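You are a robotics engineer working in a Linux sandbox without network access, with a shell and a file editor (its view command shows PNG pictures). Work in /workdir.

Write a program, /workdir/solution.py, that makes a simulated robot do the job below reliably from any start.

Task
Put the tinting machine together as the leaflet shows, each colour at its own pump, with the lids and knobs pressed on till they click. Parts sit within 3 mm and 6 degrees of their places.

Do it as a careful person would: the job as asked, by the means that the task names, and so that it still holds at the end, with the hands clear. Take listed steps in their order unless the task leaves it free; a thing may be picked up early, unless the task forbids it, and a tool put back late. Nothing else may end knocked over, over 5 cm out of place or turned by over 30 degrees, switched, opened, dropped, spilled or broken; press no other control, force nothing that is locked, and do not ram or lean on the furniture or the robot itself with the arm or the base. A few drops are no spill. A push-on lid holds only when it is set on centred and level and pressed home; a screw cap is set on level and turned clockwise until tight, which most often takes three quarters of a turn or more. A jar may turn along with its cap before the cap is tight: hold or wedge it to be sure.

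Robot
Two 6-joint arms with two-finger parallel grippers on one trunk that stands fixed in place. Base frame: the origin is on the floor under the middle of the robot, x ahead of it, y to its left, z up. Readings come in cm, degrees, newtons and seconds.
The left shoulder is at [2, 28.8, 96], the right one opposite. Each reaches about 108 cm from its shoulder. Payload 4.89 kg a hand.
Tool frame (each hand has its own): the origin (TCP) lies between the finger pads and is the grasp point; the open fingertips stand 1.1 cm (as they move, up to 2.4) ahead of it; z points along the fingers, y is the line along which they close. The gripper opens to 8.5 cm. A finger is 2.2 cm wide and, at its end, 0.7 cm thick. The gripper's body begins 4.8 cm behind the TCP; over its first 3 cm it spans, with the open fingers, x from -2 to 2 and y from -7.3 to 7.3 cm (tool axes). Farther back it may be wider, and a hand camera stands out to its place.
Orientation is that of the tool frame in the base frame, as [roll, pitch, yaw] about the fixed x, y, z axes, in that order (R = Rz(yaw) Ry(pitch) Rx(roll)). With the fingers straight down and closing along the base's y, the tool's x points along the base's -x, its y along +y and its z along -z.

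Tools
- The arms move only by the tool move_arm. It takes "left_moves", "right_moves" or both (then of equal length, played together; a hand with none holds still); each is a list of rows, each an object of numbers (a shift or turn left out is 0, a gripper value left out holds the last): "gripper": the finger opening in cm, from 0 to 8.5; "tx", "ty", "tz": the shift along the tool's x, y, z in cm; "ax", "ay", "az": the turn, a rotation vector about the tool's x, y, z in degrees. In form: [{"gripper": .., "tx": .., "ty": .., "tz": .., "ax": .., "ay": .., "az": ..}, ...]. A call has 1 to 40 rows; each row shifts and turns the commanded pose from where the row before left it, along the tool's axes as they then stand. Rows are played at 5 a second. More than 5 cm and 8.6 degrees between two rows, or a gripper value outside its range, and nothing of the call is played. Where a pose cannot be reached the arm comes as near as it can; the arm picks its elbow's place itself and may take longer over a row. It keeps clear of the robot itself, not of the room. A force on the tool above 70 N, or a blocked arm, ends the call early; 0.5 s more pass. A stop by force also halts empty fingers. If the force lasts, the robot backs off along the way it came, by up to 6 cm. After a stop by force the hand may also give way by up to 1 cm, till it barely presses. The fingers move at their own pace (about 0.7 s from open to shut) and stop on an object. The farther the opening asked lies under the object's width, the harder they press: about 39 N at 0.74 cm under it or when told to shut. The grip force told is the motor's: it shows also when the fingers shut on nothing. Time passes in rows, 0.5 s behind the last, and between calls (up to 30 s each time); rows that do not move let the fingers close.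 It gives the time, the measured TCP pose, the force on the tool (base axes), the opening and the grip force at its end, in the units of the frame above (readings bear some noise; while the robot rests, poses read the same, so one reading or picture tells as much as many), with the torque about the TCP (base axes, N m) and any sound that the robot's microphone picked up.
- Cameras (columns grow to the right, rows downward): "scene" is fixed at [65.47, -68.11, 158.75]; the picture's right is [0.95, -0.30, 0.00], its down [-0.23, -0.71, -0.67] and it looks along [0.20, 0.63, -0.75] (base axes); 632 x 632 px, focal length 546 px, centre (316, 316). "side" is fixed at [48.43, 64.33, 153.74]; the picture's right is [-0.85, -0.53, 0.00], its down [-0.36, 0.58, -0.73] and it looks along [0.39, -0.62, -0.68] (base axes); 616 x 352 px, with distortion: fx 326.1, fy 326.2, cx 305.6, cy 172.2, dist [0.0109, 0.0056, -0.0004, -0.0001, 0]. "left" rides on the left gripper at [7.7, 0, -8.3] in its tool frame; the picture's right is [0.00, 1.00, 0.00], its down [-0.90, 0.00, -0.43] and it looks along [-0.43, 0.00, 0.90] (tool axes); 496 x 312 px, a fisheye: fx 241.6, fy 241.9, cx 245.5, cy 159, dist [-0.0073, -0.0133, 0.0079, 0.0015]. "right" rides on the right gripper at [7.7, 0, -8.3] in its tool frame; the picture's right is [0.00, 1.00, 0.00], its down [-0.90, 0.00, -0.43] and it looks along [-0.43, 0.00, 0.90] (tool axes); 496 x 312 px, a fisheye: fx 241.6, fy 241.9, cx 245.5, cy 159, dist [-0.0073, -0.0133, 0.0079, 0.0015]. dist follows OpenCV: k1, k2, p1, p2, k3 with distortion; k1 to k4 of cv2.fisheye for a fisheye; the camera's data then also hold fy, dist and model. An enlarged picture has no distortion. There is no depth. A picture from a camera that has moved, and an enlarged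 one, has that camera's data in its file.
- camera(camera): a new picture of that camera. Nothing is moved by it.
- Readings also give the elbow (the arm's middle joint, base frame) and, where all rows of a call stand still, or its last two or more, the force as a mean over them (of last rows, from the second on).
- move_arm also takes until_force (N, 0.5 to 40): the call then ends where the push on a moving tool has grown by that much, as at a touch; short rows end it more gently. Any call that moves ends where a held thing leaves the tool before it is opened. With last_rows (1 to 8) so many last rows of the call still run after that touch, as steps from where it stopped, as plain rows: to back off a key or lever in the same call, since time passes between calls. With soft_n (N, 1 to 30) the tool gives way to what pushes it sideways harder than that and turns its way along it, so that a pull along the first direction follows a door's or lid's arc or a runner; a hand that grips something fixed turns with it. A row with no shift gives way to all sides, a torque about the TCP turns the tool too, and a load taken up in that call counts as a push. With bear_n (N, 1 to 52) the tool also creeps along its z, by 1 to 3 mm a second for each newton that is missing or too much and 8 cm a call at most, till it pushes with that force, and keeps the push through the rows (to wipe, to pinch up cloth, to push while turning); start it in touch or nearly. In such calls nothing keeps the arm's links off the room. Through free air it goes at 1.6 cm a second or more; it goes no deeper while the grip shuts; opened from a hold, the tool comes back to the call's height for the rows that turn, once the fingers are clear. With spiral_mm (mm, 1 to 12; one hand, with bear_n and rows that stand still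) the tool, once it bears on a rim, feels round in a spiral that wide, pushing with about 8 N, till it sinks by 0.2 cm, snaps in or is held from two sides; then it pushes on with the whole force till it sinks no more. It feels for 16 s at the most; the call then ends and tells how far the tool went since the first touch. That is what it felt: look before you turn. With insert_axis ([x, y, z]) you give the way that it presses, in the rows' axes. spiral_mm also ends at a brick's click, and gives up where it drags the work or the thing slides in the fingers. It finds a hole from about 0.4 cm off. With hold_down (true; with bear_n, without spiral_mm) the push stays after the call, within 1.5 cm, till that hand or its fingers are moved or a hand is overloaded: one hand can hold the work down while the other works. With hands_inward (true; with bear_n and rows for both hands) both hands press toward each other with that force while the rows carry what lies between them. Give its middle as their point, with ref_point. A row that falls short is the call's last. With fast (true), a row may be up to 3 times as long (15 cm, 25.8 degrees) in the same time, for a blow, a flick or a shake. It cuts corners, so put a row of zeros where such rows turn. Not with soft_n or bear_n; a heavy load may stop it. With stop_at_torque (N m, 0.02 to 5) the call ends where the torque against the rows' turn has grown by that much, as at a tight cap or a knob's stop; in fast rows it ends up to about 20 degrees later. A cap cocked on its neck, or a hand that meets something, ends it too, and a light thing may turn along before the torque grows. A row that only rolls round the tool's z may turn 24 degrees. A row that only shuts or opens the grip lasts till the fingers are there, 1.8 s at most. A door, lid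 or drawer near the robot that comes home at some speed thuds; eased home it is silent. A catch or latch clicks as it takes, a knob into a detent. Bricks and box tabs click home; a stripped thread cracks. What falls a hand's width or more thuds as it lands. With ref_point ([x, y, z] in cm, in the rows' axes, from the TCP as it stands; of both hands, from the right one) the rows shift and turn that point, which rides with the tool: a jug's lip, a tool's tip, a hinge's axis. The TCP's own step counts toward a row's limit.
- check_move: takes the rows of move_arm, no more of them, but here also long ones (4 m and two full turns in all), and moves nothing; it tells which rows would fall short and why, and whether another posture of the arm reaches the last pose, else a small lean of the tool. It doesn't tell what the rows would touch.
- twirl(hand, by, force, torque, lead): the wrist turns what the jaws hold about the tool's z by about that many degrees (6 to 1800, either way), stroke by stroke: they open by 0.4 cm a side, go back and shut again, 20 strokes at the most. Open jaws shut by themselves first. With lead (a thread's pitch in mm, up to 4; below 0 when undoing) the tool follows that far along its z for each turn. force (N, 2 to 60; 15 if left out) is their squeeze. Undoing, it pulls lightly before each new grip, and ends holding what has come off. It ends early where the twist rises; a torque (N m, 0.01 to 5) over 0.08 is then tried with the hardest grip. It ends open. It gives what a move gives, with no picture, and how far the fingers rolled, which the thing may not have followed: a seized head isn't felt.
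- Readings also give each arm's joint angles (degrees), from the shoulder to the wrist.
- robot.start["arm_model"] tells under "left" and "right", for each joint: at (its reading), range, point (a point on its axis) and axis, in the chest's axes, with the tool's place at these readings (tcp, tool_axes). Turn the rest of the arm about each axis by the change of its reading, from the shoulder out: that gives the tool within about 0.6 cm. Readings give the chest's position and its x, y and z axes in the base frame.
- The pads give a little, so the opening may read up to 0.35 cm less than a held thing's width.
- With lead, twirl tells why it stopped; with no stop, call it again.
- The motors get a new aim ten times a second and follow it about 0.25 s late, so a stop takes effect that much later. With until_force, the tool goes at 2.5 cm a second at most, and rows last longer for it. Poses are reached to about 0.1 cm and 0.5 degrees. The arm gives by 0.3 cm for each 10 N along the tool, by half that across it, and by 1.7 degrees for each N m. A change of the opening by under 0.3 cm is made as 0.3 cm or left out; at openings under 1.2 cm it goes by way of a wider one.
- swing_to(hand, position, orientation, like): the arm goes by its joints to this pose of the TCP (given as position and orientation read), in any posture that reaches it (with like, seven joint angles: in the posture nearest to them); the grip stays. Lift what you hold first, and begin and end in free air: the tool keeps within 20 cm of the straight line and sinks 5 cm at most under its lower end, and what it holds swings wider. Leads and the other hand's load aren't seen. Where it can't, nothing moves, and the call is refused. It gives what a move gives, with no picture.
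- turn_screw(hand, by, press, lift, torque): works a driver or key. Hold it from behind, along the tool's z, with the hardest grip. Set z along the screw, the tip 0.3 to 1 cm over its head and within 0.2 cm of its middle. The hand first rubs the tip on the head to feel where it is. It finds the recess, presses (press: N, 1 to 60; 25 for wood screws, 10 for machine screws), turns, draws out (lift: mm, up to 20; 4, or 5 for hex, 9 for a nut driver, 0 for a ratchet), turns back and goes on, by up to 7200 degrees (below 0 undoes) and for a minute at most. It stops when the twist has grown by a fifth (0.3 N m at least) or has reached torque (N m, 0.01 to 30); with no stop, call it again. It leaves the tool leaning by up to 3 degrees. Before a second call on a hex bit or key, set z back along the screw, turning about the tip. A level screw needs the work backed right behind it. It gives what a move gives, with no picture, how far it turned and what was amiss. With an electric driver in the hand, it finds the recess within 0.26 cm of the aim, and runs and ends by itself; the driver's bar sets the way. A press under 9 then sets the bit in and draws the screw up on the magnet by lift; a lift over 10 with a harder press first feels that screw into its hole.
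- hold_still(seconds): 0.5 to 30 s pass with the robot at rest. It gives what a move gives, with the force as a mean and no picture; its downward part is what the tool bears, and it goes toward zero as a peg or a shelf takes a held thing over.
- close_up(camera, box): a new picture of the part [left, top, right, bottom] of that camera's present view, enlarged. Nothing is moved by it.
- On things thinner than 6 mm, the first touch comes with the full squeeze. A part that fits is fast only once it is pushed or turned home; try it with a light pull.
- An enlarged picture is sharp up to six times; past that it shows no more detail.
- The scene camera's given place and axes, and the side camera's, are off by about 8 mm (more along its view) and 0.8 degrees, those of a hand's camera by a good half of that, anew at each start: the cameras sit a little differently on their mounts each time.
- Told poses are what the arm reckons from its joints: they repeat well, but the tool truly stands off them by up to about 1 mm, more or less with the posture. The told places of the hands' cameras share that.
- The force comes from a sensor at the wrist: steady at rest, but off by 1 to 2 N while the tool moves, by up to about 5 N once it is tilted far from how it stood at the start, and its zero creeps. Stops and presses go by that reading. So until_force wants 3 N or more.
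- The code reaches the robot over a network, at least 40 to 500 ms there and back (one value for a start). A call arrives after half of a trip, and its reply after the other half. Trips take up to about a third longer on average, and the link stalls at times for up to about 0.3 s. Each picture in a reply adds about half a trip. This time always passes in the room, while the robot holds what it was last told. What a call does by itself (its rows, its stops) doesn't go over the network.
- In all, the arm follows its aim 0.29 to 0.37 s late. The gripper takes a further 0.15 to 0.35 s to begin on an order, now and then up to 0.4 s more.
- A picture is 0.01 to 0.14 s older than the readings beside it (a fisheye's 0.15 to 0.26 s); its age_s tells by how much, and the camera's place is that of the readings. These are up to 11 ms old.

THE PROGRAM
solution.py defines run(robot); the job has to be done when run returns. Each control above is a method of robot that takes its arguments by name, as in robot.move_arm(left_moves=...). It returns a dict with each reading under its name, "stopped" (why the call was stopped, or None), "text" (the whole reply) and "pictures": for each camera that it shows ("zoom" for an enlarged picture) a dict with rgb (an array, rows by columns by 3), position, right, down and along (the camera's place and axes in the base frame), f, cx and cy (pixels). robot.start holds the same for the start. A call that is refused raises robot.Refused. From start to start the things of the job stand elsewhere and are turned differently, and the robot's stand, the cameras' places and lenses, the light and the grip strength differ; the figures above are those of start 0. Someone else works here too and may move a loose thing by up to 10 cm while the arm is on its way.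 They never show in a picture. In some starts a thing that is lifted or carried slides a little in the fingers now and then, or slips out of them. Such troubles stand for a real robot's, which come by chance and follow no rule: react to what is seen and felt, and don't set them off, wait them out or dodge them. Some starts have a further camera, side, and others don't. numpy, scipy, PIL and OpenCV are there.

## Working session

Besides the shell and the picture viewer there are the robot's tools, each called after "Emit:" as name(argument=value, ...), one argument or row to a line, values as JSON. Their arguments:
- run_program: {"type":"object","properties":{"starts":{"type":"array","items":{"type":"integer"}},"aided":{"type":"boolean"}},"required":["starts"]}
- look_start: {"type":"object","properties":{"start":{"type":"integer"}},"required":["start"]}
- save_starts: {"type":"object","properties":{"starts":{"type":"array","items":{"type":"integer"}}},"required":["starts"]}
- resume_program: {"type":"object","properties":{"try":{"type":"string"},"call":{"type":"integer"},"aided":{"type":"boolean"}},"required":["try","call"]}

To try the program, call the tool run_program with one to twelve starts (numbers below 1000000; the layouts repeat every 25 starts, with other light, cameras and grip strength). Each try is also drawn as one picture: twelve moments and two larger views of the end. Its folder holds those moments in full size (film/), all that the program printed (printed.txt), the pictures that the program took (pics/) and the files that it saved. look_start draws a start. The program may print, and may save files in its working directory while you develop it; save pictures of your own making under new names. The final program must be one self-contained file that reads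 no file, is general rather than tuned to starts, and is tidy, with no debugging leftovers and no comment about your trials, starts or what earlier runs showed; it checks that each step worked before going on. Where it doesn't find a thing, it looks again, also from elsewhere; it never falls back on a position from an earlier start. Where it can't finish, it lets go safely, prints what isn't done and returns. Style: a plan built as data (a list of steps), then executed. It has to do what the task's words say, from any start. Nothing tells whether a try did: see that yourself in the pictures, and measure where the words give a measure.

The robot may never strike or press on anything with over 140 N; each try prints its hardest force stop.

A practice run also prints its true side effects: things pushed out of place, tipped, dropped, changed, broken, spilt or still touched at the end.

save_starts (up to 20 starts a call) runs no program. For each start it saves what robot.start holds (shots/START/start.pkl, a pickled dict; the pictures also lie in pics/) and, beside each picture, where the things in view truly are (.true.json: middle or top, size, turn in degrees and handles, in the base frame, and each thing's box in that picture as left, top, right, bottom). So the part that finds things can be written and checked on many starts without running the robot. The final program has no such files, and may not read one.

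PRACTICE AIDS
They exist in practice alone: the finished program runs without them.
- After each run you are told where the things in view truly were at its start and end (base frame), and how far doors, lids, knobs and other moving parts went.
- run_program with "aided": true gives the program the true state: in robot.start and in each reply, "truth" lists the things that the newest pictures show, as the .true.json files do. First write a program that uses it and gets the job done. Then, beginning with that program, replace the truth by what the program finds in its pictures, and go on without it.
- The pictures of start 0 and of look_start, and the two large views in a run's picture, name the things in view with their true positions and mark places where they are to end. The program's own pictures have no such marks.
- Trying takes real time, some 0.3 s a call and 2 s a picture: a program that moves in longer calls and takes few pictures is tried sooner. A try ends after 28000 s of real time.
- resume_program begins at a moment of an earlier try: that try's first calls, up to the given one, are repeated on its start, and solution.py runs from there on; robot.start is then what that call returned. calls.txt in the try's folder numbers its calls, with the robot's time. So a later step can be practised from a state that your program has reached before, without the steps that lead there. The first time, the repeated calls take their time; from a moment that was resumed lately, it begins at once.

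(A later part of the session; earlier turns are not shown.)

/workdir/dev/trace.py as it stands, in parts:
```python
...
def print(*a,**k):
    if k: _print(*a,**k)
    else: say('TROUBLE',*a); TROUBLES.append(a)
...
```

Emit:
run_program(
  starts=[38249,512310,7706,90114,26400,431902,8119,64718,150304],
)

```text
start 38249: the program ran to its end; ended at 996 s after 487 calls; force stops 0; side effects: none; picture: runs/033_start38249/film.png
truly, at the start (base frame, cm): tinting machine middle [83.3, -1.8, 84.9], turned -11.0 degrees; red canister middle [86.8, 33.1, 84.7], turned 129.0 degrees; stirring paddle middle [93.1, -19.4, 82.3], turned -142.0 degrees; red plunger middle [73.4, -13.6, 84.2], turned -103.0 degrees; yellow canister middle [87.8, 44.0, 84.4], turned -31.0 degrees; stirring paddle middle [83.4, -26.0, 85.7], turned -45.0 degrees; yellow plunger middle [72.0, -37.4, 84.2], turned 127.0 degrees; blue canister middle [83.7, 19.1, 84.7], turned -51.0 degrees; stirring paddle middle [80.5, -37.6, 85.7], turned 145.0 degrees; blue plunger middle [76.4, -18.0, 84.2], turned -90.0 degrees; canister lid middle [71.8, 38.4, 81.6], turned -90.0 degrees; grey stirrer knob middle [67.7, -14.1, 81.8], turned -41.0 degrees; canister lid middle [71.8, 29.6, 81.6], turned -90.0 degrees; grey stirrer knob middle [66.8, -25.4, 81.8], turned 179.0 degrees; canister lid middle [68.0, 21.5, 81.6], turned 174.0 degrees; grey stirrer knob middle [66.4, -34.4, 81.8], turned -12.0 degrees
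truly, at the end (base frame, cm): tinting machine middle [83.3, -1.7, 84.9], turned -11.0 degrees; red canister middle [75.2, 3.1, 87.3], turned 31.0 degrees; stirring paddle middle [92.9, -0.1, 88.6], turned -172.0 degrees; red plunger middle [74.0, -3.2, 87.4], turned -110.0 degrees; yellow canister middle [83.9, 1.4, 87.2], turned -174.0 degrees; stirring paddle middle [84.0, 1.5, 88.7], turned -22.0 degrees; yellow plunger middle [82.8, -4.9, 87.3], turned 180.0 degrees; blue canister middle [92.8, -0.2, 87.1], turned -89.0 degrees; stirring paddle middle [75.2, 3.0, 88.7], turned 177.0 degrees; blue plunger middle [91.6, -6.5, 87.2], turned -67.0 degrees; canister lid middle [84.0, 1.4, 91.1], turned -118.0 degrees; grey stirrer knob middle [92.9, -0.1, 93.4], turned -22.0 degrees; canister lid middle [92.9, -0.2, 91.0], turned -118.0 degrees; grey stirrer knob middle [84.0, 1.5, 93.4], turned -157.0 degrees; canister lid middle [75.2, 3.1, 91.1], turned 155.0 degrees; grey stirrer knob middle [75.2, 3.0, 93.5], turned 21.0 degrees
mount canister 2 of 3: the part slipped out
mount paddle 3 of 3: something is in the fingers' way
mount plunger 2 of 3: the part slipped out

start 512310: the program ran to its end; ended at 842 s after 406 calls; force stops 0; side effects: none; picture: runs/033_start512310/film.png
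truly, at the start (base frame, cm): tinting machine middle [86.5, 1.1, 84.9], turned 165.0 degrees; red canister middle [83.1, 26.1, 84.7], turned -99.0 degrees; stirring paddle middle [90.1, -14.2, 85.7], turned -171.0 degrees; red plunger middle [73.9, -31.5, 84.2], turned -78.0 degrees; yellow canister middle [92.1, 39.1, 84.7], turned 30.0 degrees; stirring paddle middle [88.4, -26.0, 85.7], turned -45.0 degrees; yellow plunger middle [70.6, -37.6, 84.2], turned -91.0 degrees; blue canister middle [93.5, 16.4, 84.8], turned -95.0 degrees; stirring paddle middle [94.0, -34.3, 85.8], turned 99.0 degrees; blue plunger middle [82.6, -36.0, 84.2], turned -13.0 degrees; canister lid middle [78.5, 40.3, 81.6], turned -33.0 degrees; grey stirrer knob middle [77.8, -13.6, 81.8], turned 139.0 degrees; canister lid middle [73.9, 30.9, 81.6], turned 121.0 degrees; grey stirrer knob middle [71.3, -26.6, 81.8], turned -9.0 degrees; canister lid middle [81.5, 17.2, 81.6], turned -129.0 degrees; grey stirrer knob middle [74.9, -39.8, 81.3], turned 174.0 degrees
truly, at the end (base frame, cm): tinting machine middle [86.5, 1.1, 84.9], turned 165.0 degrees; red canister middle [94.4, -4.2, 87.1], turned -145.0 degrees; stirring paddle middle [77.1, 0.3, 88.7], turned -155.0 degrees; red plunger middle [96.1, 1.9, 87.2], turned -73.0 degrees; yellow canister middle [85.8, -1.9, 87.2], turned -36.0 degrees; stirring paddle middle [94.3, -4.2, 88.6], turned -20.0 degrees; yellow plunger middle [87.3, 4.2, 87.3], turned -16.0 degrees; blue canister middle [77.0, 0.3, 87.3], turned -139.0 degrees; stirring paddle middle [85.9, -1.9, 88.7], turned 126.0 degrees; blue plunger middle [78.6, 6.5, 87.4], turned 63.0 degrees; canister lid middle [85.8, -1.9, 91.1], turned -68.0 degrees; grey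 stirrer knob middle [85.9, -1.9, 93.4], turned 154.0 degrees; canister lid middle [77.1, 0.3, 91.1], turned 97.0 degrees; grey stirrer knob middle [94.4, -4.2, 93.4], turned 12.0 degrees; canister lid middle [94.4, -4.2, 91.0], turned -154.0 degrees; grey stirrer knob middle [77.2, 0.3, 93.5], turned -155.0 degrees

start 7706: the program ran to its end; ended at 925 s after 417 calls; force stops 0; side effects: none; picture: runs/033_start7706/film.png
truly, at the start (base frame, cm): tinting machine middle [76.9, 10.2, 84.9], turned 175.0 degrees; red canister middle [83.0, 26.7, 84.8], turned 75.0 degrees; stirring paddle middle [78.1, -2.3, 85.7], turned -176.0 degrees; red plunger middle [75.8, -29.5, 83.3], turned -31.0 degrees; yellow canister middle [64.0, 23.4, 84.7], turned 11.0 degrees; stirring paddle middle [84.7, -11.3, 85.5], turned 153.0 degrees; yellow plunger middle [63.2, -22.8, 84.2], turned 121.0 degrees; blue canister middle [83.6, 38.5, 84.8], turned -177.0 degrees; stirring paddle middle [67.9, -16.9, 85.7], turned -180.0 degrees; blue plunger middle [69.6, -10.7, 84.2], turned -121.0 degrees; canister lid middle [68.7, 48.8, 81.6], turned 95.0 degrees; grey stirrer knob middle [60.6, -10.1, 81.8], turned -131.0 degrees; canister lid middle [66.8, 39.6, 81.6], turned -90.0 degrees; grey stirrer knob middle [60.6, -16.5, 81.8], turned 109.0 degrees; canister lid middle [66.8, 30.8, 81.6], turned -90.0 degrees; grey stirrer knob middle [64.8, -27.7, 81.8], turned -118.0 degrees
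truly, at the end (base frame, cm): tinting machine middle [76.9, 10.2, 84.9], turned 175.0 degrees; red canister middle [85.6, 6.2, 87.1], turned 33.0 degrees; stirring paddle middle [76.7, 7.1, 88.7], turned -166.0 degrees; red plunger middle [86.1, 12.5, 87.2], turned -23.0 degrees; yellow canister middle [76.7, 7.0, 87.2], turned -28.0 degrees; stirring paddle middle [67.8, 7.9, 88.7], turned 180.0 degrees; yellow plunger middle [77.2, 13.4, 87.3], turned 179.0 degrees; blue canister middle [67.7, 7.8, 87.3], turned 119.0 degrees; stirring paddle middle [85.7, 6.2, 88.6], turned -161.0 degrees; blue plunger middle [68.2, 14.2, 87.4], turned -64.0 degrees; canister lid middle [67.7, 7.8, 91.1], turned 54.0 degrees; grey stirrer knob middle [67.8, 7.9, 93.5], turned -122.0 degrees; canister lid middle [85.6, 6.2, 91.0], turned -111.0 degrees; grey stirrer knob middle [85.7, 6.2, 93.4], turned 148.0 degrees; canister lid middle [76.7, 7.0, 91.1], turned -111.0 degrees; grey stirrer knob middle [76.8, 7.1, 93.4], turned -163.0 degrees

start 90114: the program ran to its end; ended at 826 s after 427 calls; force stops 0; side effects: none; picture: runs/033_start90114/film.png
truly, at the start (base frame, cm): tinting machine middle [81.6, -8.0, 85.0], turned -90.0 degrees; red canister middle [81.4, 23.1, 84.7], turned 0.0 degrees; stirring paddle middle [72.8, -56.1, 81.6], turned 22.0 degrees; red plunger middle [105.2, -19.0, 81.5], turned 107.0 degrees; yellow canister middle [87.5, 30.9, 84.7], turned -144.0 degrees; stirring paddle middle [88.4, -36.0, 85.7], turned -45.0 degrees; yellow plunger middle [94.3, -33.0, 83.3], turned -178.0 degrees; blue canister middle [94.4, 18.1, 84.8], turned 63.0 degrees; stirring paddle middle [83.6, -56.6, 81.6], turned -22.0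 degrees; blue plunger middle [91.7, -2.7, 84.2], turned 131.0 degrees; canister lid middle [72.0, 31.1, 81.5], turned 120.0 degrees; grey stirrer knob middle [71.0, -19.6, 81.8], turned 145.0 degrees; canister lid middle [72.7, 21.3, 81.6], turned -54.0 degrees; grey stirrer knob middle [74.9, -27.9, 81.8], turned 73.0 degrees; canister lid middle [76.8, 10.8, 81.6], turned -90.0 degrees; grey stirrer knob middle [79.1, -41.4, 81.8], turned 170.0 degrees
truly, at the end (base frame, cm): tinting machine middle [81.6, -8.0, 85.0], turned -90.0 degrees; red canister middle [84.8, 1.0, 87.3], turned -20.0 degrees; stirring paddle middle [84.8, -8.0, 88.7], turned 55.0 degrees; red plunger middle [78.4, 1.0, 87.4], turned -69.0 degrees; yellow canister middle [84.8, -7.9, 87.3], turned 165.0 degrees; stirring paddle middle [84.8, 1.0, 88.7], turned -14.0 degrees; yellow plunger middle [78.4, -8.0, 87.4], turned -159.0 degrees; blue canister middle [84.8, -17.0, 87.3], turned 28.0 degrees; stirring paddle middle [84.8, -17.0, 88.7], turned 135.0 degrees; blue plunger middle [78.4, -17.0, 87.4], turned 140.0 degrees; canister lid middle [84.8, 1.0, 91.1], turned 149.0 degrees; grey stirrer knob middle [84.8, 1.0, 93.5], turned 174.0 degrees; canister lid middle [84.8, -7.9, 91.1], turned -76.0 degrees; grey stirrer knob middle [84.8, -8.0, 93.5], turned 93.0 degrees; canister lid middle [84.8, -17.0, 91.1], turned -140.0 degrees; grey stirrer knob middle [84.8, -17.0, 93.5], turned -159.0 degrees

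start 26400: the program ran to its end; ended at 1020 s after 465 calls; force stops 0; side effects: none; picture: runs/033_start26400/film.png
truly, at the start (base frame, cm): tinting machine middle [81.6, -3.0, 85.0], turned -90.0 degrees; red canister middle [86.6, 21.0, 84.7], turned -73.0 degrees; stirring paddle middle [97.9, -17.8, 82.1], turned -90.0 degrees; red plunger middle [90.7, -41.1, 84.2], turned -120.0 degrees; yellow canister middle [87.1, 33.2, 84.7], turned -90.0 degrees; stirring paddle middle [94.8, -12.0, 81.9], turned 163.0 degrees; yellow plunger middle [82.9, -42.2, 84.2], turned -156.0 degrees; blue canister middle [92.8, 12.1, 84.8], turned -85.0 degrees; stirring paddle middle [97.9, -33.7, 82.9], turned -92.0 degrees; blue plunger middle [71.5, -14.8, 84.2], turned -161.0 degrees; canister lid middle [76.5, 38.6, 81.3], turned -144.0 degrees; grey stirrer knob middle [70.7, -22.6, 81.8], turned -84.0 degrees; canister lid middle [73.2, 25.6, 81.6], turned -162.0 degrees; grey stirrer knob middle [76.3, -30.3, 81.8], turned -25.0 degrees; canister lid middle [76.8, 15.8, 81.6], turned -90.0 degrees; grey stirrer knob middle [72.4, -35.4, 81.8], turned 45.0 degrees
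truly, at the end (base frame, cm): tinting machine middle [81.6, -3.0, 85.0], turned -90.0 degrees; red canister middle [84.8, 6.0, 87.3], turned -109.0 degrees; stirring paddle middle [84.8, -2.9, 88.7], turned -119.0 degrees; red plunger middle [78.4, 6.0, 87.4], turned -83.0 degrees; yellow canister middle [84.8, -3.0, 87.3], turned -114.0 degrees; stirring paddle middle [84.8, -11.9, 88.7], turned -28.0 degrees; yellow plunger middle [78.5, -3.0, 87.4], turned -130.0 degrees; blue canister middle [84.8, -12.0, 87.3], turned -137.0 degrees; stirring paddle middle [84.8, 6.1, 88.7], turned -108.0 degrees; blue plunger middle [78.4, -12.0, 87.4], turned -154.0 degrees; canister lid middle [84.8, -3.0, 91.1], turned 101.0 degrees; grey stirrer knob middle [84.8, -2.9, 93.5], turned -48.0 degrees; canister lid middle [84.8, 6.0, 91.1], turned 173.0 degrees; grey stirrer knob middle [84.8, -11.9, 93.5], turned -5.0 degrees; canister lid middle [84.8, -12.0, 91.1], turned -134.0 degrees; grey stirrer knob middle [84.8, 6.1, 93.5], turned 80.0 degrees
mount canister 2 of 3: the part is not seen where it was

start 431902: the program ran to its end; ended at 981 s after 474 calls; force stops 0; side effects: none; picture: runs/033_start431902/film.png
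truly, at the start (base frame, cm): tinting machine middle [78.5, -7.8, 85.0], turned 92.0 degrees; red canister middle [81.9, 18.7, 84.7], turned 66.0 degrees; stirring paddle middle [74.9, -27.7, 85.7], turned -26.0 degrees; red plunger middle [64.0, -21.3, 84.2], turned 23.0 degrees; yellow canister middle [83.7, 28.9, 84.6], turned 119.0 degrees; stirring paddle middle [78.4, -36.0, 85.7], turned -45.0 degrees; yellow plunger middle [83.9, -45.7, 83.3], turned 62.0 degrees; blue canister middle [77.1, 11.4, 84.7], turned -90.0 degrees; stirring paddle middle [88.5, -21.7, 82.1], turned 161.0 degrees; blue plunger middle [63.9, -11.7, 84.2], turned 172.0 degrees; canister lid middle [69.2, 31.7, 81.6], turned 157.0 degrees; grey stirrer knob middle [66.5, -32.6, 81.8], turned -35.0 degrees; canister lid middle [64.4, 20.3, 81.6], turned 86.0 degrees; grey stirrer knob middle [66.0, -39.5, 81.8], turned -171.0 degrees; canister lid middle [64.6, 9.8, 81.6], turned -157.0 degrees; grey stirrer knob middle [70.6, -49.6, 81.2], turned 69.0 degrees
truly, at the end (base frame, cm): tinting machine middle [78.5, -7.8, 85.0], turned 92.0 degrees; red canister middle [75.6, -16.9, 87.3], turned 27.0 degrees; stirring paddle middle [75.7, -16.9, 88.7], turned -16.0 degrees; red plunger middle [82.0, -16.6, 87.4], turned 23.0 degrees; yellow canister middle [75.4, -7.9, 87.3], turned 89.0 degrees; stirring paddle middle [75.4, -7.9, 88.7], turned -14.0 degrees; yellow plunger middle [81.7, -7.6, 87.4], turned 72.0 degrees; blue canister middle [75.0, 1.1, 87.3], turned -120.0 degrees; stirring paddle middle [75.0, 1.1, 88.7], turned 25.0 degrees; blue plunger middle [81.3, 1.4, 87.4], turned 162.0 degrees; canister lid middle [75.0, 1.1, 91.1], turned 138.0 degrees; grey stirrer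 knob middle [75.4, -7.9, 93.5], turned 22.0 degrees; canister lid middle [75.4, -7.9, 91.1], turned 68.0 degrees; grey stirrer knob middle [75.7, -16.9, 93.5], turned -151.0 degrees; canister lid middle [75.6, -16.9, 91.1], turned -177.0 degrees; grey stirrer knob middle [75.0, 1.1, 93.5], turned 145.0 degrees
mount knob 2 of 3: the fingers missed the part

start 8119: the program ran to its end; ended at 1006 s after 460 calls; force stops 0; side effects: none; picture: runs/033_start8119/film.png
truly, at the start (base frame, cm): tinting machine middle [81.6, -3.6, 85.0], turned -89.0 degrees; red canister middle [84.2, 23.7, 84.7], turned -2.0 degrees; stirring paddle middle [97.4, -9.9, 82.1], turned 161.0 degrees; red plunger middle [92.2, -42.7, 84.2], turned 51.0 degrees; yellow canister middle [91.5, 33.9, 84.7], turned 126.0 degrees; stirring paddle middle [88.7, -31.6, 85.7], turned -44.0 degrees; yellow plunger middle [90.2, -23.5, 84.2], turned -90.0 degrees; blue canister middle [86.9, 15.8, 84.7], turned -89.0 degrees; stirring paddle middle [85.2, -40.7, 85.7], turned -23.0 degrees; blue plunger middle [71.0, -28.0, 84.2], turned -85.0 degrees; canister lid middle [77.1, 36.8, 81.5], turned -104.0 degrees; grey stirrer knob middle [71.2, -22.9, 81.8], turned -74.0 degrees; canister lid middle [76.5, 23.9, 81.6], turned -89.0 degrees; grey stirrer knob middle [76.2, -29.9, 81.8], turned -122.0 degrees; canister lid middle [76.6, 15.1, 81.6], turned -89.0 degrees; grey stirrer knob middle [76.4, -47.0, 80.9], turned 44.0 degrees
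truly, at the end (base frame, cm): tinting machine middle [81.6, -3.6, 85.0], turned -89.0 degrees; red canister middle [84.6, 5.4, 87.3], turned -3.0 degrees; stirring paddle middle [85.0, -12.6, 88.7], turned 143.0 degrees; red plunger middle [78.2, 5.3, 87.4], turned 89.0 degrees; yellow canister middle [84.8, -3.6, 87.3], turned 85.0 degrees; stirring paddle middle [84.9, -3.5, 88.7], turned -16.0 degrees; yellow plunger middle [78.4, -3.7, 87.4], turned -71.0 degrees; blue canister middle [84.9, -12.6, 87.3], turned -101.0 degrees; stirring paddle middle [84.7, 5.5, 88.7], turned 17.0 degrees; blue plunger middle [78.5, -12.6, 87.4], turned -77.0 degrees; canister lid middle [84.6, 5.4, 91.1], turned 164.0 degrees; grey stirrer knob middle [84.7, 5.5, 93.5], turned -7.0 degrees; canister lid middle [84.8, -3.6, 91.1], turned -121.0 degrees; grey stirrer knob middle [84.9, -3.5, 93.5], turned -90.0 degrees; canister lid middle [84.9, -12.6, 91.1], turned -152.0 degrees; grey stirrer knob middle [85.0, -12.6, 93.5], turned 70.0 degrees

start 64718: the program ran to its end; ended at 908 s after 442 calls; force stops 0; side effects: none; picture: runs/033_start64718/film.png
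truly, at the start (base frame, cm): tinting machine middle [86.6, -8.0, 85.0], turned -90.0 degrees; red canister middle [91.1, 34.1, 84.3], turned 158.0 degrees; stirring paddle middle [93.4, -28.0, 85.7], turned -45.0 degrees; red plunger middle [80.3, -42.3, 84.2], turned -163.0 degrees; yellow canister middle [99.9, 33.7, 84.5], turned -80.0 degrees; stirring paddle middle [93.4, -36.0, 85.7], turned -45.0 degrees; yellow plunger middle [83.3, -26.3, 84.2], turned 140.0 degrees; blue canister middle [90.2, 22.9, 84.7], turned 11.0 degrees; stirring paddle middle [88.6, -57.1, 81.6], turned -23.0 degrees; blue plunger middle [96.5, -9.0, 84.2], turned 92.0 degrees; canister lid middle [78.8, 34.0, 81.3], turned 54.0 degrees; grey stirrer knob middle [75.5, -23.1, 81.8], turned -110.0 degrees; canister lid middle [78.6, 24.6, 81.6], turned -27.0 degrees; grey stirrer knob middle [81.4, -34.1, 81.8], turned 173.0 degrees; canister lid middle [81.8, 10.8, 81.6], turned -90.0 degrees; grey stirrer knob middle [81.1, -50.3, 81.3], turned -5.0 degrees
truly, at the end (base frame, cm): tinting machine middle [86.6, -8.0, 85.0], turned -90.0 degrees; red canister middle [89.8, 1.0, 87.3], turned 108.0 degrees; stirring paddle middle [89.9, -8.0, 88.7], turned -26.0 degrees; red plunger middle [83.5, 1.0, 87.4], turned -125.0 degrees; yellow canister middle [89.9, -8.1, 87.3], turned -153.0 degrees; stirring paddle middle [89.8, 1.0, 88.7], turned -15.0 degrees; yellow plunger middle [83.4, -8.0, 87.4], turned 159.0 degrees; blue canister middle [89.8, -17.0, 87.3], turned -20.0 degrees; stirring paddle middle [89.8, -17.1, 88.7], turned 134.0 degrees; blue plunger middle [83.4, -17.0, 87.4], turned 101.0 degrees; canister lid middle [89.8, 1.0, 91.1], turned -61.0 degrees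; grey stirrer knob middle [89.8, 1.0, 93.5], turned -75.0 degrees; canister lid middle [89.9, -8.1, 91.1], turned -68.0 degrees; grey stirrer knob middle [89.9, -8.0, 93.5], turned -157.0 degrees; canister lid middle [89.8, -17.0, 91.1], turned -141.0 degrees; grey stirrer knob middle [89.8, -17.1, 93.5], turned 67.0 degrees
mount canister 1 of 3: the part is not seen where it was
mount plunger 3 of 3: the part is not seen where it was

start 150304: the program ran to its end; ended at 927 s after 447 calls; force stops 0; side effects: none; picture: runs/033_start150304/film.png
truly, at the start (base frame, cm): tinting machine middle [66.5, -7.8, 85.0], turned -89.0 degrees; red canister middle [76.6, 22.0, 84.7], turned 100.0 degrees; stirring paddle middle [77.0, -28.9, 85.7], turned 26.0 degrees; red plunger middle [55.7, -12.2, 84.2], turned 118.0 degrees; yellow canister middle [76.9, 29.8, 84.7], turned 6.0 degrees; stirring paddle middle [66.2, -30.3, 85.7], turned 27.0 degrees; yellow plunger middle [57.6, -49.5, 83.3], turned -150.0 degrees; blue canister middle [72.9, 11.2, 84.7], turned -15.0 degrees; stirring paddle middle [77.7, -43.5, 85.7], turned -8.0 degrees; blue plunger middle [81.0, -8.3, 81.3], turned -97.0 degrees; canister lid middle [62.2, 33.4, 81.4], turned 168.0 degrees; grey stirrer knob middle [60.0, -31.3, 81.8], turned 1.0 degrees; canister lid middle [63.8, 19.8, 81.6], turned 167.0 degrees; grey stirrer knob middle [60.5, -39.0, 81.8], turned 67.0 degrees; canister lid middle [61.3, 11.0, 81.6], turned -89.0 degrees; grey stirrer knob middle [64.8, -49.6, 80.9], turned 64.0 degrees
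truly, at the end (base frame, cm): tinting machine middle [66.5, -7.8, 85.0], turned -89.0 degrees; red canister middle [69.5, 1.2, 87.3], turned 71.0 degrees; stirring paddle middle [69.8, -16.6, 88.7], turned 37.0 degrees; red plunger middle [63.2, 1.2, 87.4], turned 128.0 degrees; yellow canister middle [69.7, -7.8, 87.3], turned -74.0 degrees; stirring paddle middle [69.5, 1.2, 88.7], turned 48.0 degrees; yellow plunger middle [63.3, -7.8, 87.4], turned -162.0 degrees; blue canister middle [69.8, -16.7, 87.3], turned -85.0 degrees; stirring paddle middle [69.8, -7.8, 88.7], turned 24.0 degrees; blue plunger middle [63.5, -16.8, 87.4], turned -167.0 degrees; canister lid middle [69.5, 1.2, 91.1], turned 76.0 degrees; grey stirrer knob middle [69.8, -7.8, 93.5], turned 21.0 degrees; canister lid middle [69.7, -7.8, 91.1], turned 140.0 degrees; grey stirrer knob middle [69.5, 1.2, 93.5], turned 98.0 degrees; canister lid middle [69.8, -16.7, 91.1], turned -118.0 degrees; grey stirrer knob middle [69.8, -16.6, 93.5], turned 164.0 degrees
mount lid 3 of 3: the part is not seen where it was
```

View /workdir/runs/033_start38249/film.png

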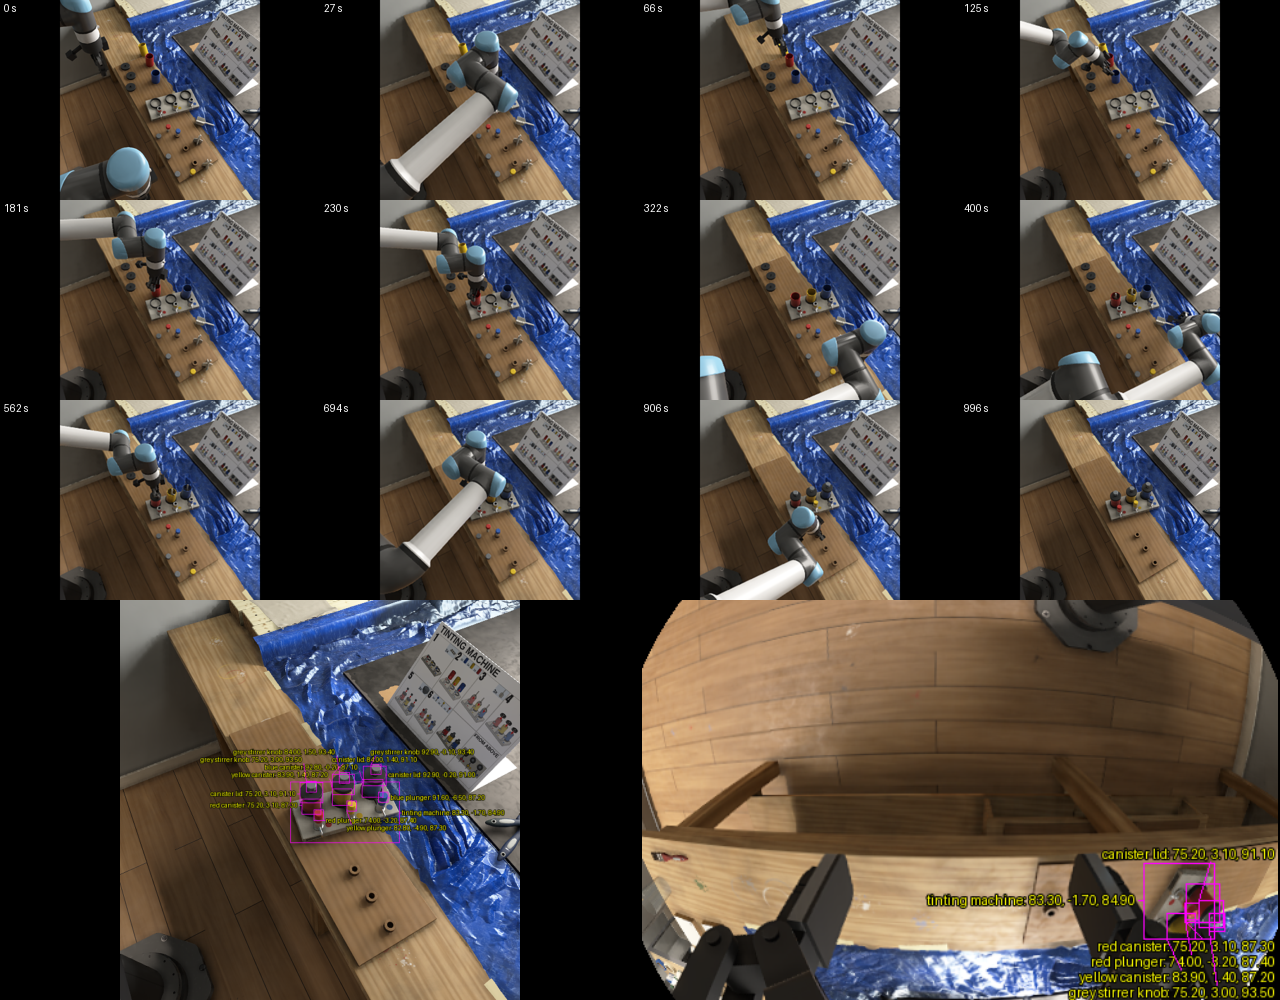

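```bash
cd /workdir; cmp solution.py dev/final_v2.py && echo same; ls runs/033_start38249/film | tail -5; python - <<'EOF'
for s in [38249, 512310, 7706, 90114, 26400, 431902, 8119, 64718, 150304, 44201, 970003, 13505, 287007, 6733, 810009, 52711, 395012]: print(s%25,end=' ')
EOF
```

```text
same
07_400s.png
08_562s.png
09_694s.png
10_906s.png
11_996s.png
24 10 6 14 0 2 19 18 4 1 3 5 7 8 9 11 12 
```

Emit:
run_program(
  starts=[44201,970003,13505,287007,6733,810009,52711,395012],
)

```text
start 44201: the program ran to its end; ended at 928 s after 431 calls; force stops 0; side effects: none; picture: runs/034_start44201/film.png
truly, at the start (base frame, cm): tinting machine middle [66.6, 2.0, 85.0], turned -90.0 degrees; red canister middle [70.5, 30.2, 84.7], turned -74.0 degrees; stirring paddle middle [79.9, -14.0, 85.5], turned -157.0 degrees; red plunger middle [77.1, -6.2, 84.2], turned 47.0 degrees; yellow canister middle [71.3, 44.2, 84.3], turned 127.0 degrees; stirring paddle middle [74.9, -25.5, 85.7], turned 14.0 degrees; yellow plunger middle [56.8, -41.4, 81.0], turned 20.0 degrees; blue canister middle [79.5, 28.6, 84.8], turned -97.0 degrees; stirring paddle middle [72.0, -34.2, 85.7], turned 73.0 degrees; blue plunger middle [78.9, -32.5, 83.3], turned 71.0 degrees; canister lid middle [59.6, 42.9, 81.4], turned -127.0 degrees; grey stirrer knob middle [61.3, -19.9, 81.8], turned -179.0 degrees; canister lid middle [61.8, 29.6, 81.6], turned -90.0 degrees; grey stirrer knob middle [56.3, -24.9, 81.8], turned 139.0 degrees; canister lid middle [61.9, 22.4, 81.6], turned -179.0 degrees; grey stirrer knob middle [62.8, -32.2, 81.8], turned 140.0 degrees
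truly, at the end (base frame, cm): tinting machine middle [66.6, 2.0, 85.0], turned -90.0 degrees; red canister middle [69.8, 10.9, 87.3], turned -114.0 degrees; stirring paddle middle [69.9, -6.9, 88.7], turned -133.0 degrees; red plunger middle [63.4, 10.9, 87.4], turned 57.0 degrees; yellow canister middle [69.8, 2.0, 87.3], turned 34.0 degrees; stirring paddle middle [69.9, 2.0, 88.7], turned 35.0 degrees; yellow plunger middle [63.5, 2.0, 87.4], turned -174.0 degrees; blue canister middle [69.8, -6.9, 87.3], turned -137.0 degrees; stirring paddle middle [69.9, 10.9, 88.7], turned 112.0 degrees; blue plunger middle [63.4, -7.0, 87.4], turned 81.0 degrees; canister lid middle [69.8, 10.9, 91.1], turned 152.0 degrees; grey stirrer knob middle [69.9, -6.9, 93.5], turned -171.0 degrees; canister lid middle [69.8, 2.0, 91.1], turned -61.0 degrees; grey stirrer knob middle [69.9, 2.0, 93.5], turned -150.0 degrees; canister lid middle [69.8, -6.9, 91.1], turned 151.0 degrees; grey stirrer knob middle [69.9, 10.9, 93.5], turned 170.0 degrees
mount knob 1 of 3: the fingers missed the part

start 970003: the program ran to its end; ended at 841 s after 422 calls; force stops 0; side effects: none; picture: runs/034_start970003/film.png
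truly, at the start (base frame, cm): tinting machine middle [66.6, 12.0, 85.0], turned -90.0 degrees; red canister middle [69.7, 34.9, 84.7], turned -27.0 degrees; stirring paddle middle [80.1, 14.5, 85.5], turned 177.0 degrees; red plunger middle [66.4, -16.0, 84.2], turned -90.0 degrees; yellow canister middle [72.1, 48.2, 84.7], turned -90.0 degrees; stirring paddle middle [73.4, -16.0, 85.7], turned -45.0 degrees; yellow plunger middle [69.9, -30.9, 81.4], turned -173.0 degrees; blue canister middle [79.2, 24.1, 84.8], turned -167.0 degrees; stirring paddle middle [78.4, -26.1, 85.8], turned 169.0 degrees; blue plunger middle [59.1, -10.8, 84.2], turned -153.0 degrees; canister lid middle [63.8, 52.9, 81.4], turned 9.0 degrees; grey stirrer knob middle [57.2, -5.1, 81.8], turned -87.0 degrees; canister lid middle [59.7, 44.4, 81.6], turned 78.0 degrees; grey stirrer knob middle [62.0, -17.2, 81.8], turned -117.0 degrees; canister lid middle [57.2, 31.4, 81.6], turned 22.0 degrees; grey stirrer knob middle [56.8, -19.7, 81.8], turned -46.0 degrees
truly, at the end (base frame, cm): tinting machine middle [66.6, 12.0, 85.0], turned -90.0 degrees; red canister middle [69.8, 21.0, 87.3], turned -40.0 degrees; stirring paddle middle [69.8, 2.9, 88.7], turned 164.0 degrees; red plunger middle [63.4, 20.9, 87.4], turned -64.0 degrees; yellow canister middle [69.8, 12.0, 87.3], turned -146.0 degrees; stirring paddle middle [69.8, 21.0, 88.7], turned -19.0 degrees; yellow plunger middle [63.4, 11.9, 87.4], turned -75.0 degrees; blue canister middle [69.8, 3.0, 87.3], turned 143.0 degrees; stirring paddle middle [69.9, 12.1, 88.7], turned -161.0 degrees; blue plunger middle [63.4, 3.0, 87.4], turned -146.0 degrees; canister lid middle [69.8, 3.0, 91.1], turned -78.0 degrees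; grey stirrer knob middle [69.8, 2.9, 93.5], turned -131.0 degrees; canister lid middle [69.8, 12.0, 91.1], turned 45.0 degrees; grey stirrer knob middle [69.9, 12.1, 93.5], turned -62.0 degrees; canister lid middle [69.8, 21.0, 91.1], turned 28.0 degrees; grey stirrer knob middle [69.8, 21.0, 93.5], turned -10.0 degrees

start 13505: the program ran to its end; ended at 977 s after 457 calls; force stops 0; side effects: none; picture: runs/034_start13505/film.png
truly, at the start (base frame, cm): tinting machine middle [71.6, 2.0, 85.0], turned -90.0 degrees; red canister middle [77.1, 29.8, 84.7], turned -90.0 degrees; stirring paddle middle [92.0, 1.5, 82.7], turned -79.0 degrees; red plunger middle [72.8, -41.6, 81.0], turned 32.0 degrees; yellow canister middle [77.5, 43.5, 84.4], turned -29.0 degrees; stirring paddle middle [85.1, -9.6, 85.5], turned -99.0 degrees; yellow plunger middle [78.1, -33.2, 84.2], turned -14.0 degrees; blue canister middle [77.1, 21.4, 84.7], turned -90.0 degrees; stirring paddle middle [76.8, -24.5, 85.7], turned -60.0 degrees; blue plunger middle [81.7, 8.6, 84.2], turned -18.0 degrees; canister lid middle [62.0, 38.7, 81.6], turned -54.0 degrees; grey stirrer knob middle [69.4, -16.2, 81.8], turned 3.0 degrees; canister lid middle [66.8, 29.6, 81.6], turned -90.0 degrees; grey stirrer knob middle [70.5, -21.5, 81.8], turned 65.0 degrees; canister lid middle [66.8, 20.8, 81.6], turned -90.0 degrees; grey stirrer knob middle [64.9, -30.7, 81.8], turned -73.0 degrees
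truly, at the end (base frame, cm): tinting machine middle [71.6, 2.0, 85.0], turned -90.0 degrees; red canister middle [74.8, 11.0, 87.3], turned -162.0 degrees; stirring paddle middle [74.9, -7.0, 88.7], turned -69.0 degrees; red plunger middle [68.4, 11.0, 87.4], turned -169.0 degrees; yellow canister middle [74.9, 2.0, 87.3], turned -135.0 degrees; stirring paddle middle [74.9, 2.1, 88.7], turned -82.0 degrees; yellow plunger middle [68.4, 1.9, 87.4], turned 4.0 degrees; blue canister middle [74.8, -7.0, 87.3], turned -122.0 degrees; stirring paddle middle [74.9, 11.0, 88.7], turned -23.0 degrees; blue plunger middle [68.4, -7.0, 87.4], turned -50.0 degrees; canister lid middle [74.8, 11.0, 91.1], turned -76.0 degrees; grey stirrer knob middle [74.9, -7.0, 93.5], turned 92.0 degrees; canister lid middle [74.9, 2.0, 91.1], turned -112.0 degrees; grey stirrer knob middle [74.9, 2.1, 93.5], turned 41.0 degrees; canister lid middle [74.8, -7.0, 91.1], turned -52.0 degrees; grey stirrer knob middle [74.9, 11.0, 93.5], turned -47.0 degrees
mount paddle 3 of 3: the fingers missed the part

start 287007: the program ran to its end; ended at 955 s after 429 calls; force stops 0; side effects: none; picture: runs/034_start287007/film.png
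truly, at the start (base frame, cm): tinting machine middle [76.6, 2.0, 85.0], turned -90.0 degrees; red canister middle [86.3, 31.0, 84.7], turned -18.0 degrees; stirring paddle middle [83.4, -18.0, 85.7], turned -45.0 degrees; red plunger middle [66.8, -14.4, 84.2], turned 100.0 degrees; yellow canister middle [87.4, 43.5, 84.4], turned 128.0 degrees; stirring paddle middle [83.4, -26.0, 85.7], turned -45.0 degrees; yellow plunger middle [85.8, -39.7, 83.3], turned -167.0 degrees; blue canister middle [82.1, 21.4, 84.7], turned -90.0 degrees; stirring paddle middle [76.1, -40.2, 84.9], turned -20.0 degrees; blue plunger middle [88.6, 7.9, 83.3], turned -77.0 degrees; canister lid middle [68.4, 43.3, 81.4], turned -140.0 degrees; grey stirrer knob middle [69.4, -20.6, 81.8], turned -18.0 degrees; canister lid middle [70.2, 30.2, 81.6], turned -122.0 degrees; grey stirrer knob middle [68.8, -29.3, 81.8], turned -10.0 degrees; canister lid middle [71.8, 20.8, 81.6], turned -90.0 degrees; grey stirrer knob middle [67.5, -35.3, 81.8], turned -33.0 degrees
truly, at the end (base frame, cm): tinting machine middle [76.6, 2.0, 85.0], turned -90.0 degrees; red canister middle [79.8, 10.9, 87.3], turned -30.0 degrees; stirring paddle middle [79.9, -7.0, 88.7], turned -37.0 degrees; red plunger middle [73.4, 11.0, 87.4], turned 119.0 degrees; yellow canister middle [79.9, 2.0, 87.3], turned 4.0 degrees; stirring paddle middle [79.9, 2.1, 88.7], turned -17.0 degrees; yellow plunger middle [73.4, 2.0, 87.4], turned -139.0 degrees; blue canister middle [79.8, -7.0, 87.3], turned -121.0 degrees; stirring paddle middle [79.8, 10.9, 88.7], turned 28.0 degrees; blue plunger middle [73.4, -7.0, 87.4], turned -49.0 degrees; canister lid middle [79.8, 10.9, 91.1], turned 115.0 degrees; grey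 stirrer knob middle [79.9, -7.0, 93.5], turned 30.0 degrees; canister lid middle [79.9, 2.0, 91.1], turned -144.0 degrees; grey stirrer knob middle [79.9, 2.1, 93.5], turned 18.0 degrees; canister lid middle [79.8, -7.0, 91.1], turned -112.0 degrees; grey stirrer knob middle [79.8, 10.9, 93.5], turned 15.0 degrees
mount lid 3 of 3: the fingers missed the part

start 6733: the program ran to its end; ended at 878 s after 411 calls; force stops 0; side effects: none; picture: runs/034_start6733/film.png
truly, at the start (base frame, cm): tinting machine middle [76.6, 2.0, 85.0], turned -90.0 degrees; red canister middle [83.3, 30.8, 84.7], turned 84.0 degrees; stirring paddle middle [87.1, -18.3, 85.7], turned 179.0 degrees; red plunger middle [66.1, -18.2, 84.2], turned -163.0 degrees; yellow canister middle [85.9, 40.4, 84.7], turned -29.0 degrees; stirring paddle middle [83.4, -26.0, 85.7], turned -45.0 degrees; yellow plunger middle [77.0, -36.8, 84.2], turned 173.0 degrees; blue canister middle [86.3, 21.5, 84.7], turned 54.0 degrees; stirring paddle middle [87.3, -37.8, 85.7], turned 11.0 degrees; blue plunger middle [66.3, 12.0, 84.2], turned -14.0 degrees; canister lid middle [71.8, 38.4, 81.6], turned -90.0 degrees; grey stirrer knob middle [72.2, -18.7, 81.8], turned 122.0 degrees; canister lid middle [71.8, 29.6, 81.6], turned -90.0 degrees; grey stirrer knob middle [72.7, -26.4, 81.8], turned -53.0 degrees; canister lid middle [67.6, 20.5, 81.6], turned -92.0 degrees; grey stirrer knob middle [68.1, -34.7, 81.8], turned 81.0 degrees
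truly, at the end (base frame, cm): tinting machine middle [76.6, 2.0, 85.0], turned -90.0 degrees; red canister middle [79.8, 11.0, 87.3], turned 82.0 degrees; stirring paddle middle [79.9, -7.0, 88.7], turned -172.0 degrees; red plunger middle [73.4, 11.0, 87.4], turned -144.0 degrees; yellow canister middle [79.8, 1.9, 87.3], turned -80.0 degrees; stirring paddle middle [79.8, 11.0, 88.7], turned -6.0 degrees; yellow plunger middle [73.5, 2.0, 87.4], turned -178.0 degrees; blue canister middle [79.9, -7.0, 87.3], turned 22.0 degrees; stirring paddle middle [79.9, 1.9, 88.7], turned 49.0 degrees; blue plunger middle [73.5, -7.0, 87.4], turned 4.0 degrees; canister lid middle [79.8, 1.9, 91.1], turned -111.0 degrees; grey stirrer knob middle [79.9, -7.0, 93.5], turned 128.0 degrees; canister lid middle [79.9, -7.0, 91.1], turned -122.0 degrees; grey stirrer knob middle [79.9, 1.9, 93.5], turned -24.0 degrees; canister lid middle [79.8, 11.0, 91.1], turned -53.0 degrees; grey stirrer knob middle [79.8, 11.0, 93.5], turned 130.0 degrees

start 810009: the program ran to its end; ended at 882 s after 427 calls; force stops 0; side effects: none; picture: runs/034_start810009/film.png
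truly, at the start (base frame, cm): tinting machine middle [80.2, 6.7, 85.0], turned -90.0 degrees; red canister middle [86.7, 33.8, 84.7], turned -6.0 degrees; stirring paddle middle [98.0, -8.0, 82.1], turned -113.0 degrees; red plunger middle [93.0, -14.6, 81.7], turned 89.0 degrees; yellow canister middle [89.2, 48.1, 84.4], turned 94.0 degrees; stirring paddle middle [85.0, -12.9, 85.7], turned -99.0 degrees; yellow plunger middle [90.1, -22.0, 84.2], turned -33.0 degrees; blue canister middle [88.2, 25.8, 84.7], turned 145.0 degrees; stirring paddle middle [88.2, -30.1, 85.7], turned 99.0 degrees; blue plunger middle [71.9, -13.6, 84.2], turned 82.0 degrees; canister lid middle [72.5, 43.1, 81.6], turned 76.0 degrees; grey stirrer knob middle [76.1, -10.0, 81.8], turned -91.0 degrees; canister lid middle [74.2, 34.6, 81.6], turned 3.0 degrees; grey stirrer knob middle [74.3, -29.0, 81.8], turned 160.0 degrees; canister lid middle [75.5, 25.6, 81.6], turned -90.0 degrees; grey stirrer knob middle [69.8, -32.3, 81.8], turned 171.0 degrees
truly, at the end (base frame, cm): tinting machine middle [80.2, 6.7, 85.0], turned -90.0 degrees; red canister middle [83.5, 15.7, 87.3], turned 38.0 degrees; stirring paddle middle [83.3, -2.3, 88.7], turned -120.0 degrees; red plunger middle [77.0, 15.8, 87.4], turned -138.0 degrees; yellow canister middle [83.4, 6.7, 87.3], turned -43.0 degrees; stirring paddle middle [83.4, 6.7, 88.7], turned -74.0 degrees; yellow plunger middle [77.1, 6.8, 87.4], turned -18.0 degrees; blue canister middle [83.3, -2.3, 87.3], turned 80.0 degrees; stirring paddle middle [83.5, 15.7, 88.7], turned 134.0 degrees; blue plunger middle [77.0, -2.3, 87.4], turned 87.0 degrees; canister lid middle [83.5, 15.7, 91.1], turned 60.0 degrees; grey stirrer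 knob middle [83.3, -2.3, 93.5], turned 24.0 degrees; canister lid middle [83.4, 6.7, 91.1], turned -24.0 degrees; grey stirrer knob middle [83.4, 6.7, 93.5], turned -175.0 degrees; canister lid middle [83.3, -2.3, 91.1], turned -67.0 degrees; grey stirrer knob middle [83.5, 15.7, 93.5], turned 154.0 degrees

start 52711: the program ran to its end; ended at 856 s after 429 calls; force stops 0; side effects: none; picture: runs/034_start52711/film.png
truly, at the start (base frame, cm): tinting machine middle [76.6, 7.0, 85.0], turned -90.0 degrees; red canister middle [89.3, 20.0, 84.8], turned 18.0 degrees; stirring paddle middle [83.0, -11.2, 85.7], turned -20.0 degrees; red plunger middle [66.1, -30.8, 84.2], turned 84.0 degrees; yellow canister middle [87.6, 49.7, 84.3], turned -145.0 degrees; stirring paddle middle [79.9, -21.4, 85.7], turned -140.0 degrees; yellow plunger middle [88.6, -19.3, 83.3], turned 102.0 degrees; blue canister middle [79.8, 36.0, 84.7], turned 90.0 degrees; stirring paddle middle [88.7, -30.2, 85.8], turned 146.0 degrees; blue plunger middle [69.8, -24.7, 84.2], turned -103.0 degrees; canister lid middle [69.1, 42.8, 81.6], turned -63.0 degrees; grey stirrer knob middle [66.2, -7.0, 81.8], turned -76.0 degrees; canister lid middle [71.8, 34.6, 81.6], turned -90.0 degrees; grey stirrer knob middle [71.5, -17.5, 81.8], turned 57.0 degrees; canister lid middle [71.8, 25.8, 81.6], turned -90.0 degrees; grey stirrer knob middle [65.5, -24.3, 81.8], turned 98.0 degrees
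truly, at the end (base frame, cm): tinting machine middle [76.6, 7.0, 85.0], turned -90.0 degrees; red canister middle [79.8, 16.0, 87.3], turned -7.0 degrees; stirring paddle middle [79.8, 7.1, 88.7], turned 6.0 degrees; red plunger middle [73.4, 16.0, 87.4], turned 120.0 degrees; yellow canister middle [79.8, 7.1, 87.3], turned 87.0 degrees; stirring paddle middle [79.8, 16.0, 88.7], turned -115.0 degrees; yellow plunger middle [73.4, 6.9, 87.4], turned 100.0 degrees; blue canister middle [79.9, -2.0, 87.3], turned 56.0 degrees; stirring paddle middle [79.9, -2.0, 88.7], turned 171.0 degrees; blue plunger middle [73.4, -2.0, 87.4], turned -77.0 degrees; canister lid middle [79.8, 16.0, 91.1], turned -57.0 degrees; grey stirrer knob middle [79.8, 7.1, 93.5], turned -72.0 degrees; canister lid middle [79.8, 7.1, 91.1], turned -104.0 degrees; grey stirrer knob middle [79.9, -2.0, 93.5], turned 32.0 degrees; canister lid middle [79.9, -2.0, 91.1], turned -54.0 degrees; grey stirrer knob middle [79.8, 16.0, 93.5], turned 164.0 degrees

start 395012: the program ran to its end; ended at 1195 s after 565 calls; force stops 0; side effects: none; picture: runs/034_start395012/film.png
truly, at the start (base frame, cm): tinting machine middle [81.6, 7.0, 85.0], turned -90.0 degrees; red canister middle [85.9, 26.1, 84.7], turned 80.0 degrees; stirring paddle middle [98.4, 0.1, 82.1], turned -15.0 degrees; red plunger middle [79.4, -21.6, 84.2], turned -75.0 degrees; yellow canister middle [90.8, 49.3, 84.3], turned -152.0 degrees; stirring paddle middle [86.0, -19.5, 85.7], turned 3.0 degrees; yellow plunger middle [79.8, -34.5, 83.3], turned 41.0 degrees; blue canister middle [93.5, 8.1, 84.6], turned 93.0 degrees; stirring paddle middle [86.9, -31.0, 85.7], turned 166.0 degrees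; blue plunger middle [94.0, -27.7, 83.3], turned 144.0 degrees; canister lid middle [80.3, 47.6, 81.5], turned -151.0 degrees; grey stirrer knob middle [74.8, -13.0, 81.8], turned -90.0 degrees; canister lid middle [76.8, 34.6, 81.6], turned -90.0 degrees; grey stirrer knob middle [72.6, -18.7, 81.8], turned -111.0 degrees; canister lid middle [76.8, 25.8, 81.6], turned -90.0 degrees; grey stirrer knob middle [73.5, -31.5, 81.8], turned -36.0 degrees
truly, at the end (base frame, cm): tinting machine middle [81.6, 7.0, 85.0], turned -90.0 degrees; red canister middle [84.8, 16.0, 87.3], turned 72.0 degrees; stirring paddle middle [84.8, 16.0, 88.7], turned 37.0 degrees; red plunger middle [78.4, 16.0, 87.4], turned -109.0 degrees; yellow canister middle [84.8, 7.0, 87.3], turned -77.0 degrees; stirring paddle middle [84.8, -2.0, 88.7], turned 12.0 degrees; yellow plunger middle [78.4, 7.0, 87.4], turned 74.0 degrees; blue canister middle [84.8, -2.0, 87.3], turned 77.0 degrees; stirring paddle middle [84.7, 7.0, 88.7], turned -159.0 degrees; blue plunger middle [78.4, -2.0, 87.4], turned 166.0 degrees; canister lid middle [84.8, -2.0, 91.1], turned 68.0 degrees; grey stirrer knob middle [84.8, -2.0, 93.5], turned -78.0 degrees; canister lid middle [84.8, 16.0, 91.1], turned -98.0 degrees; grey stirrer knob middle [84.7, 7.0, 93.5], turned -91.0 degrees; canister lid middle [84.8, 7.0, 91.1], turned -48.0 degrees; grey stirrer knob middle [84.8, 16.0, 93.5], turned -4.0 degrees
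mount canister 2 of 3: the part slipped out
mount paddle 3 of 3: the part slipped out
mount lid 3 of 3: the part slipped out
mount plunger 2 of 3: the part slipped out
mount plunger 3 of 3: the part slipped out
```

View /workdir/runs/034_start395012/film.png

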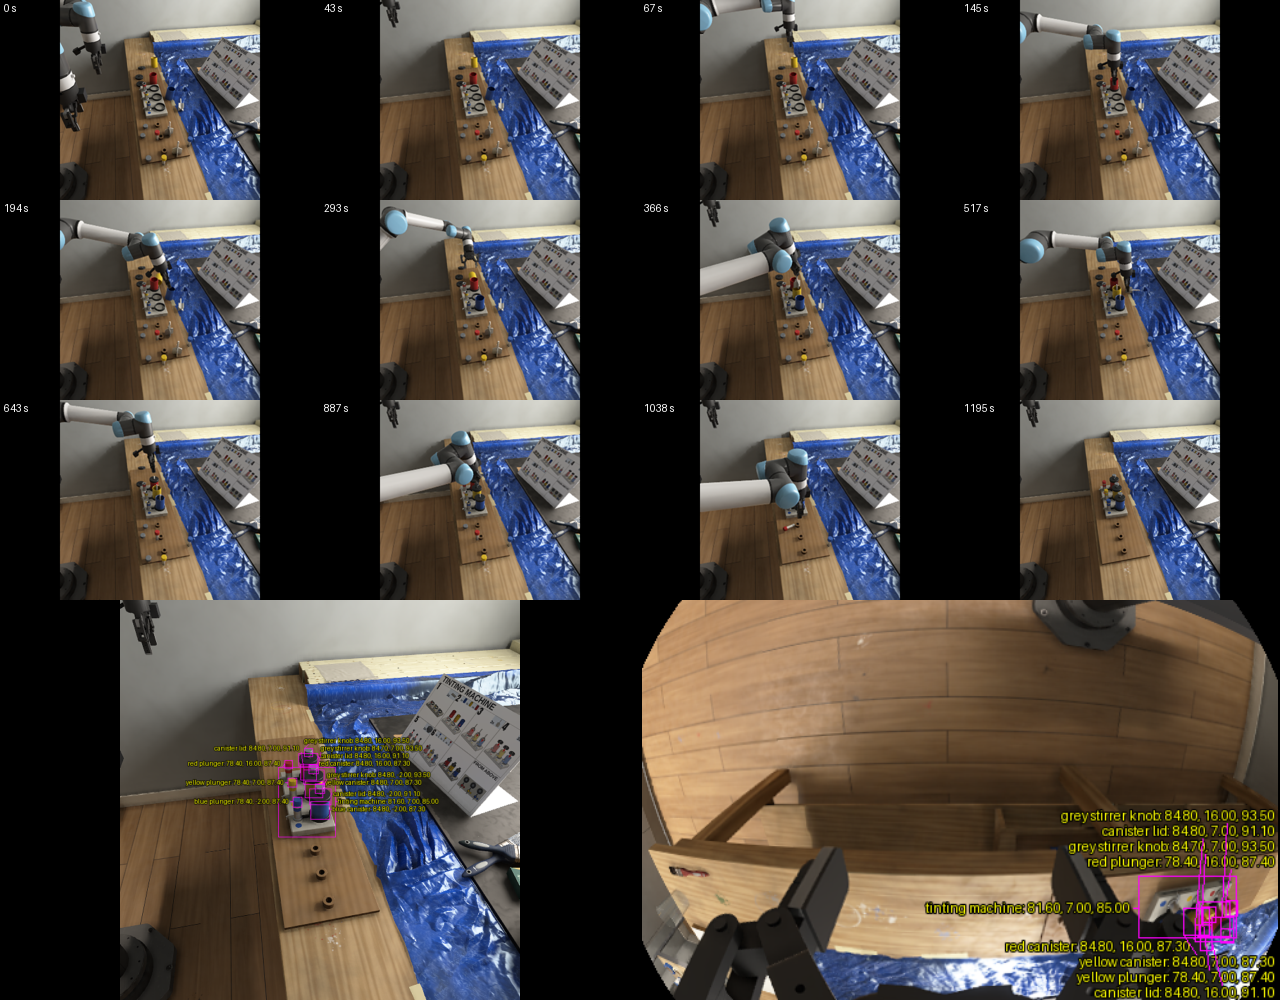

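```bash
cd /workdir; python -c "
for s in [71313,208015,9466,555017,34020,760021,18122,642023]: print(s%25,end=' ')"
```

```text
13 15 16 17 20 21 22 23 
```

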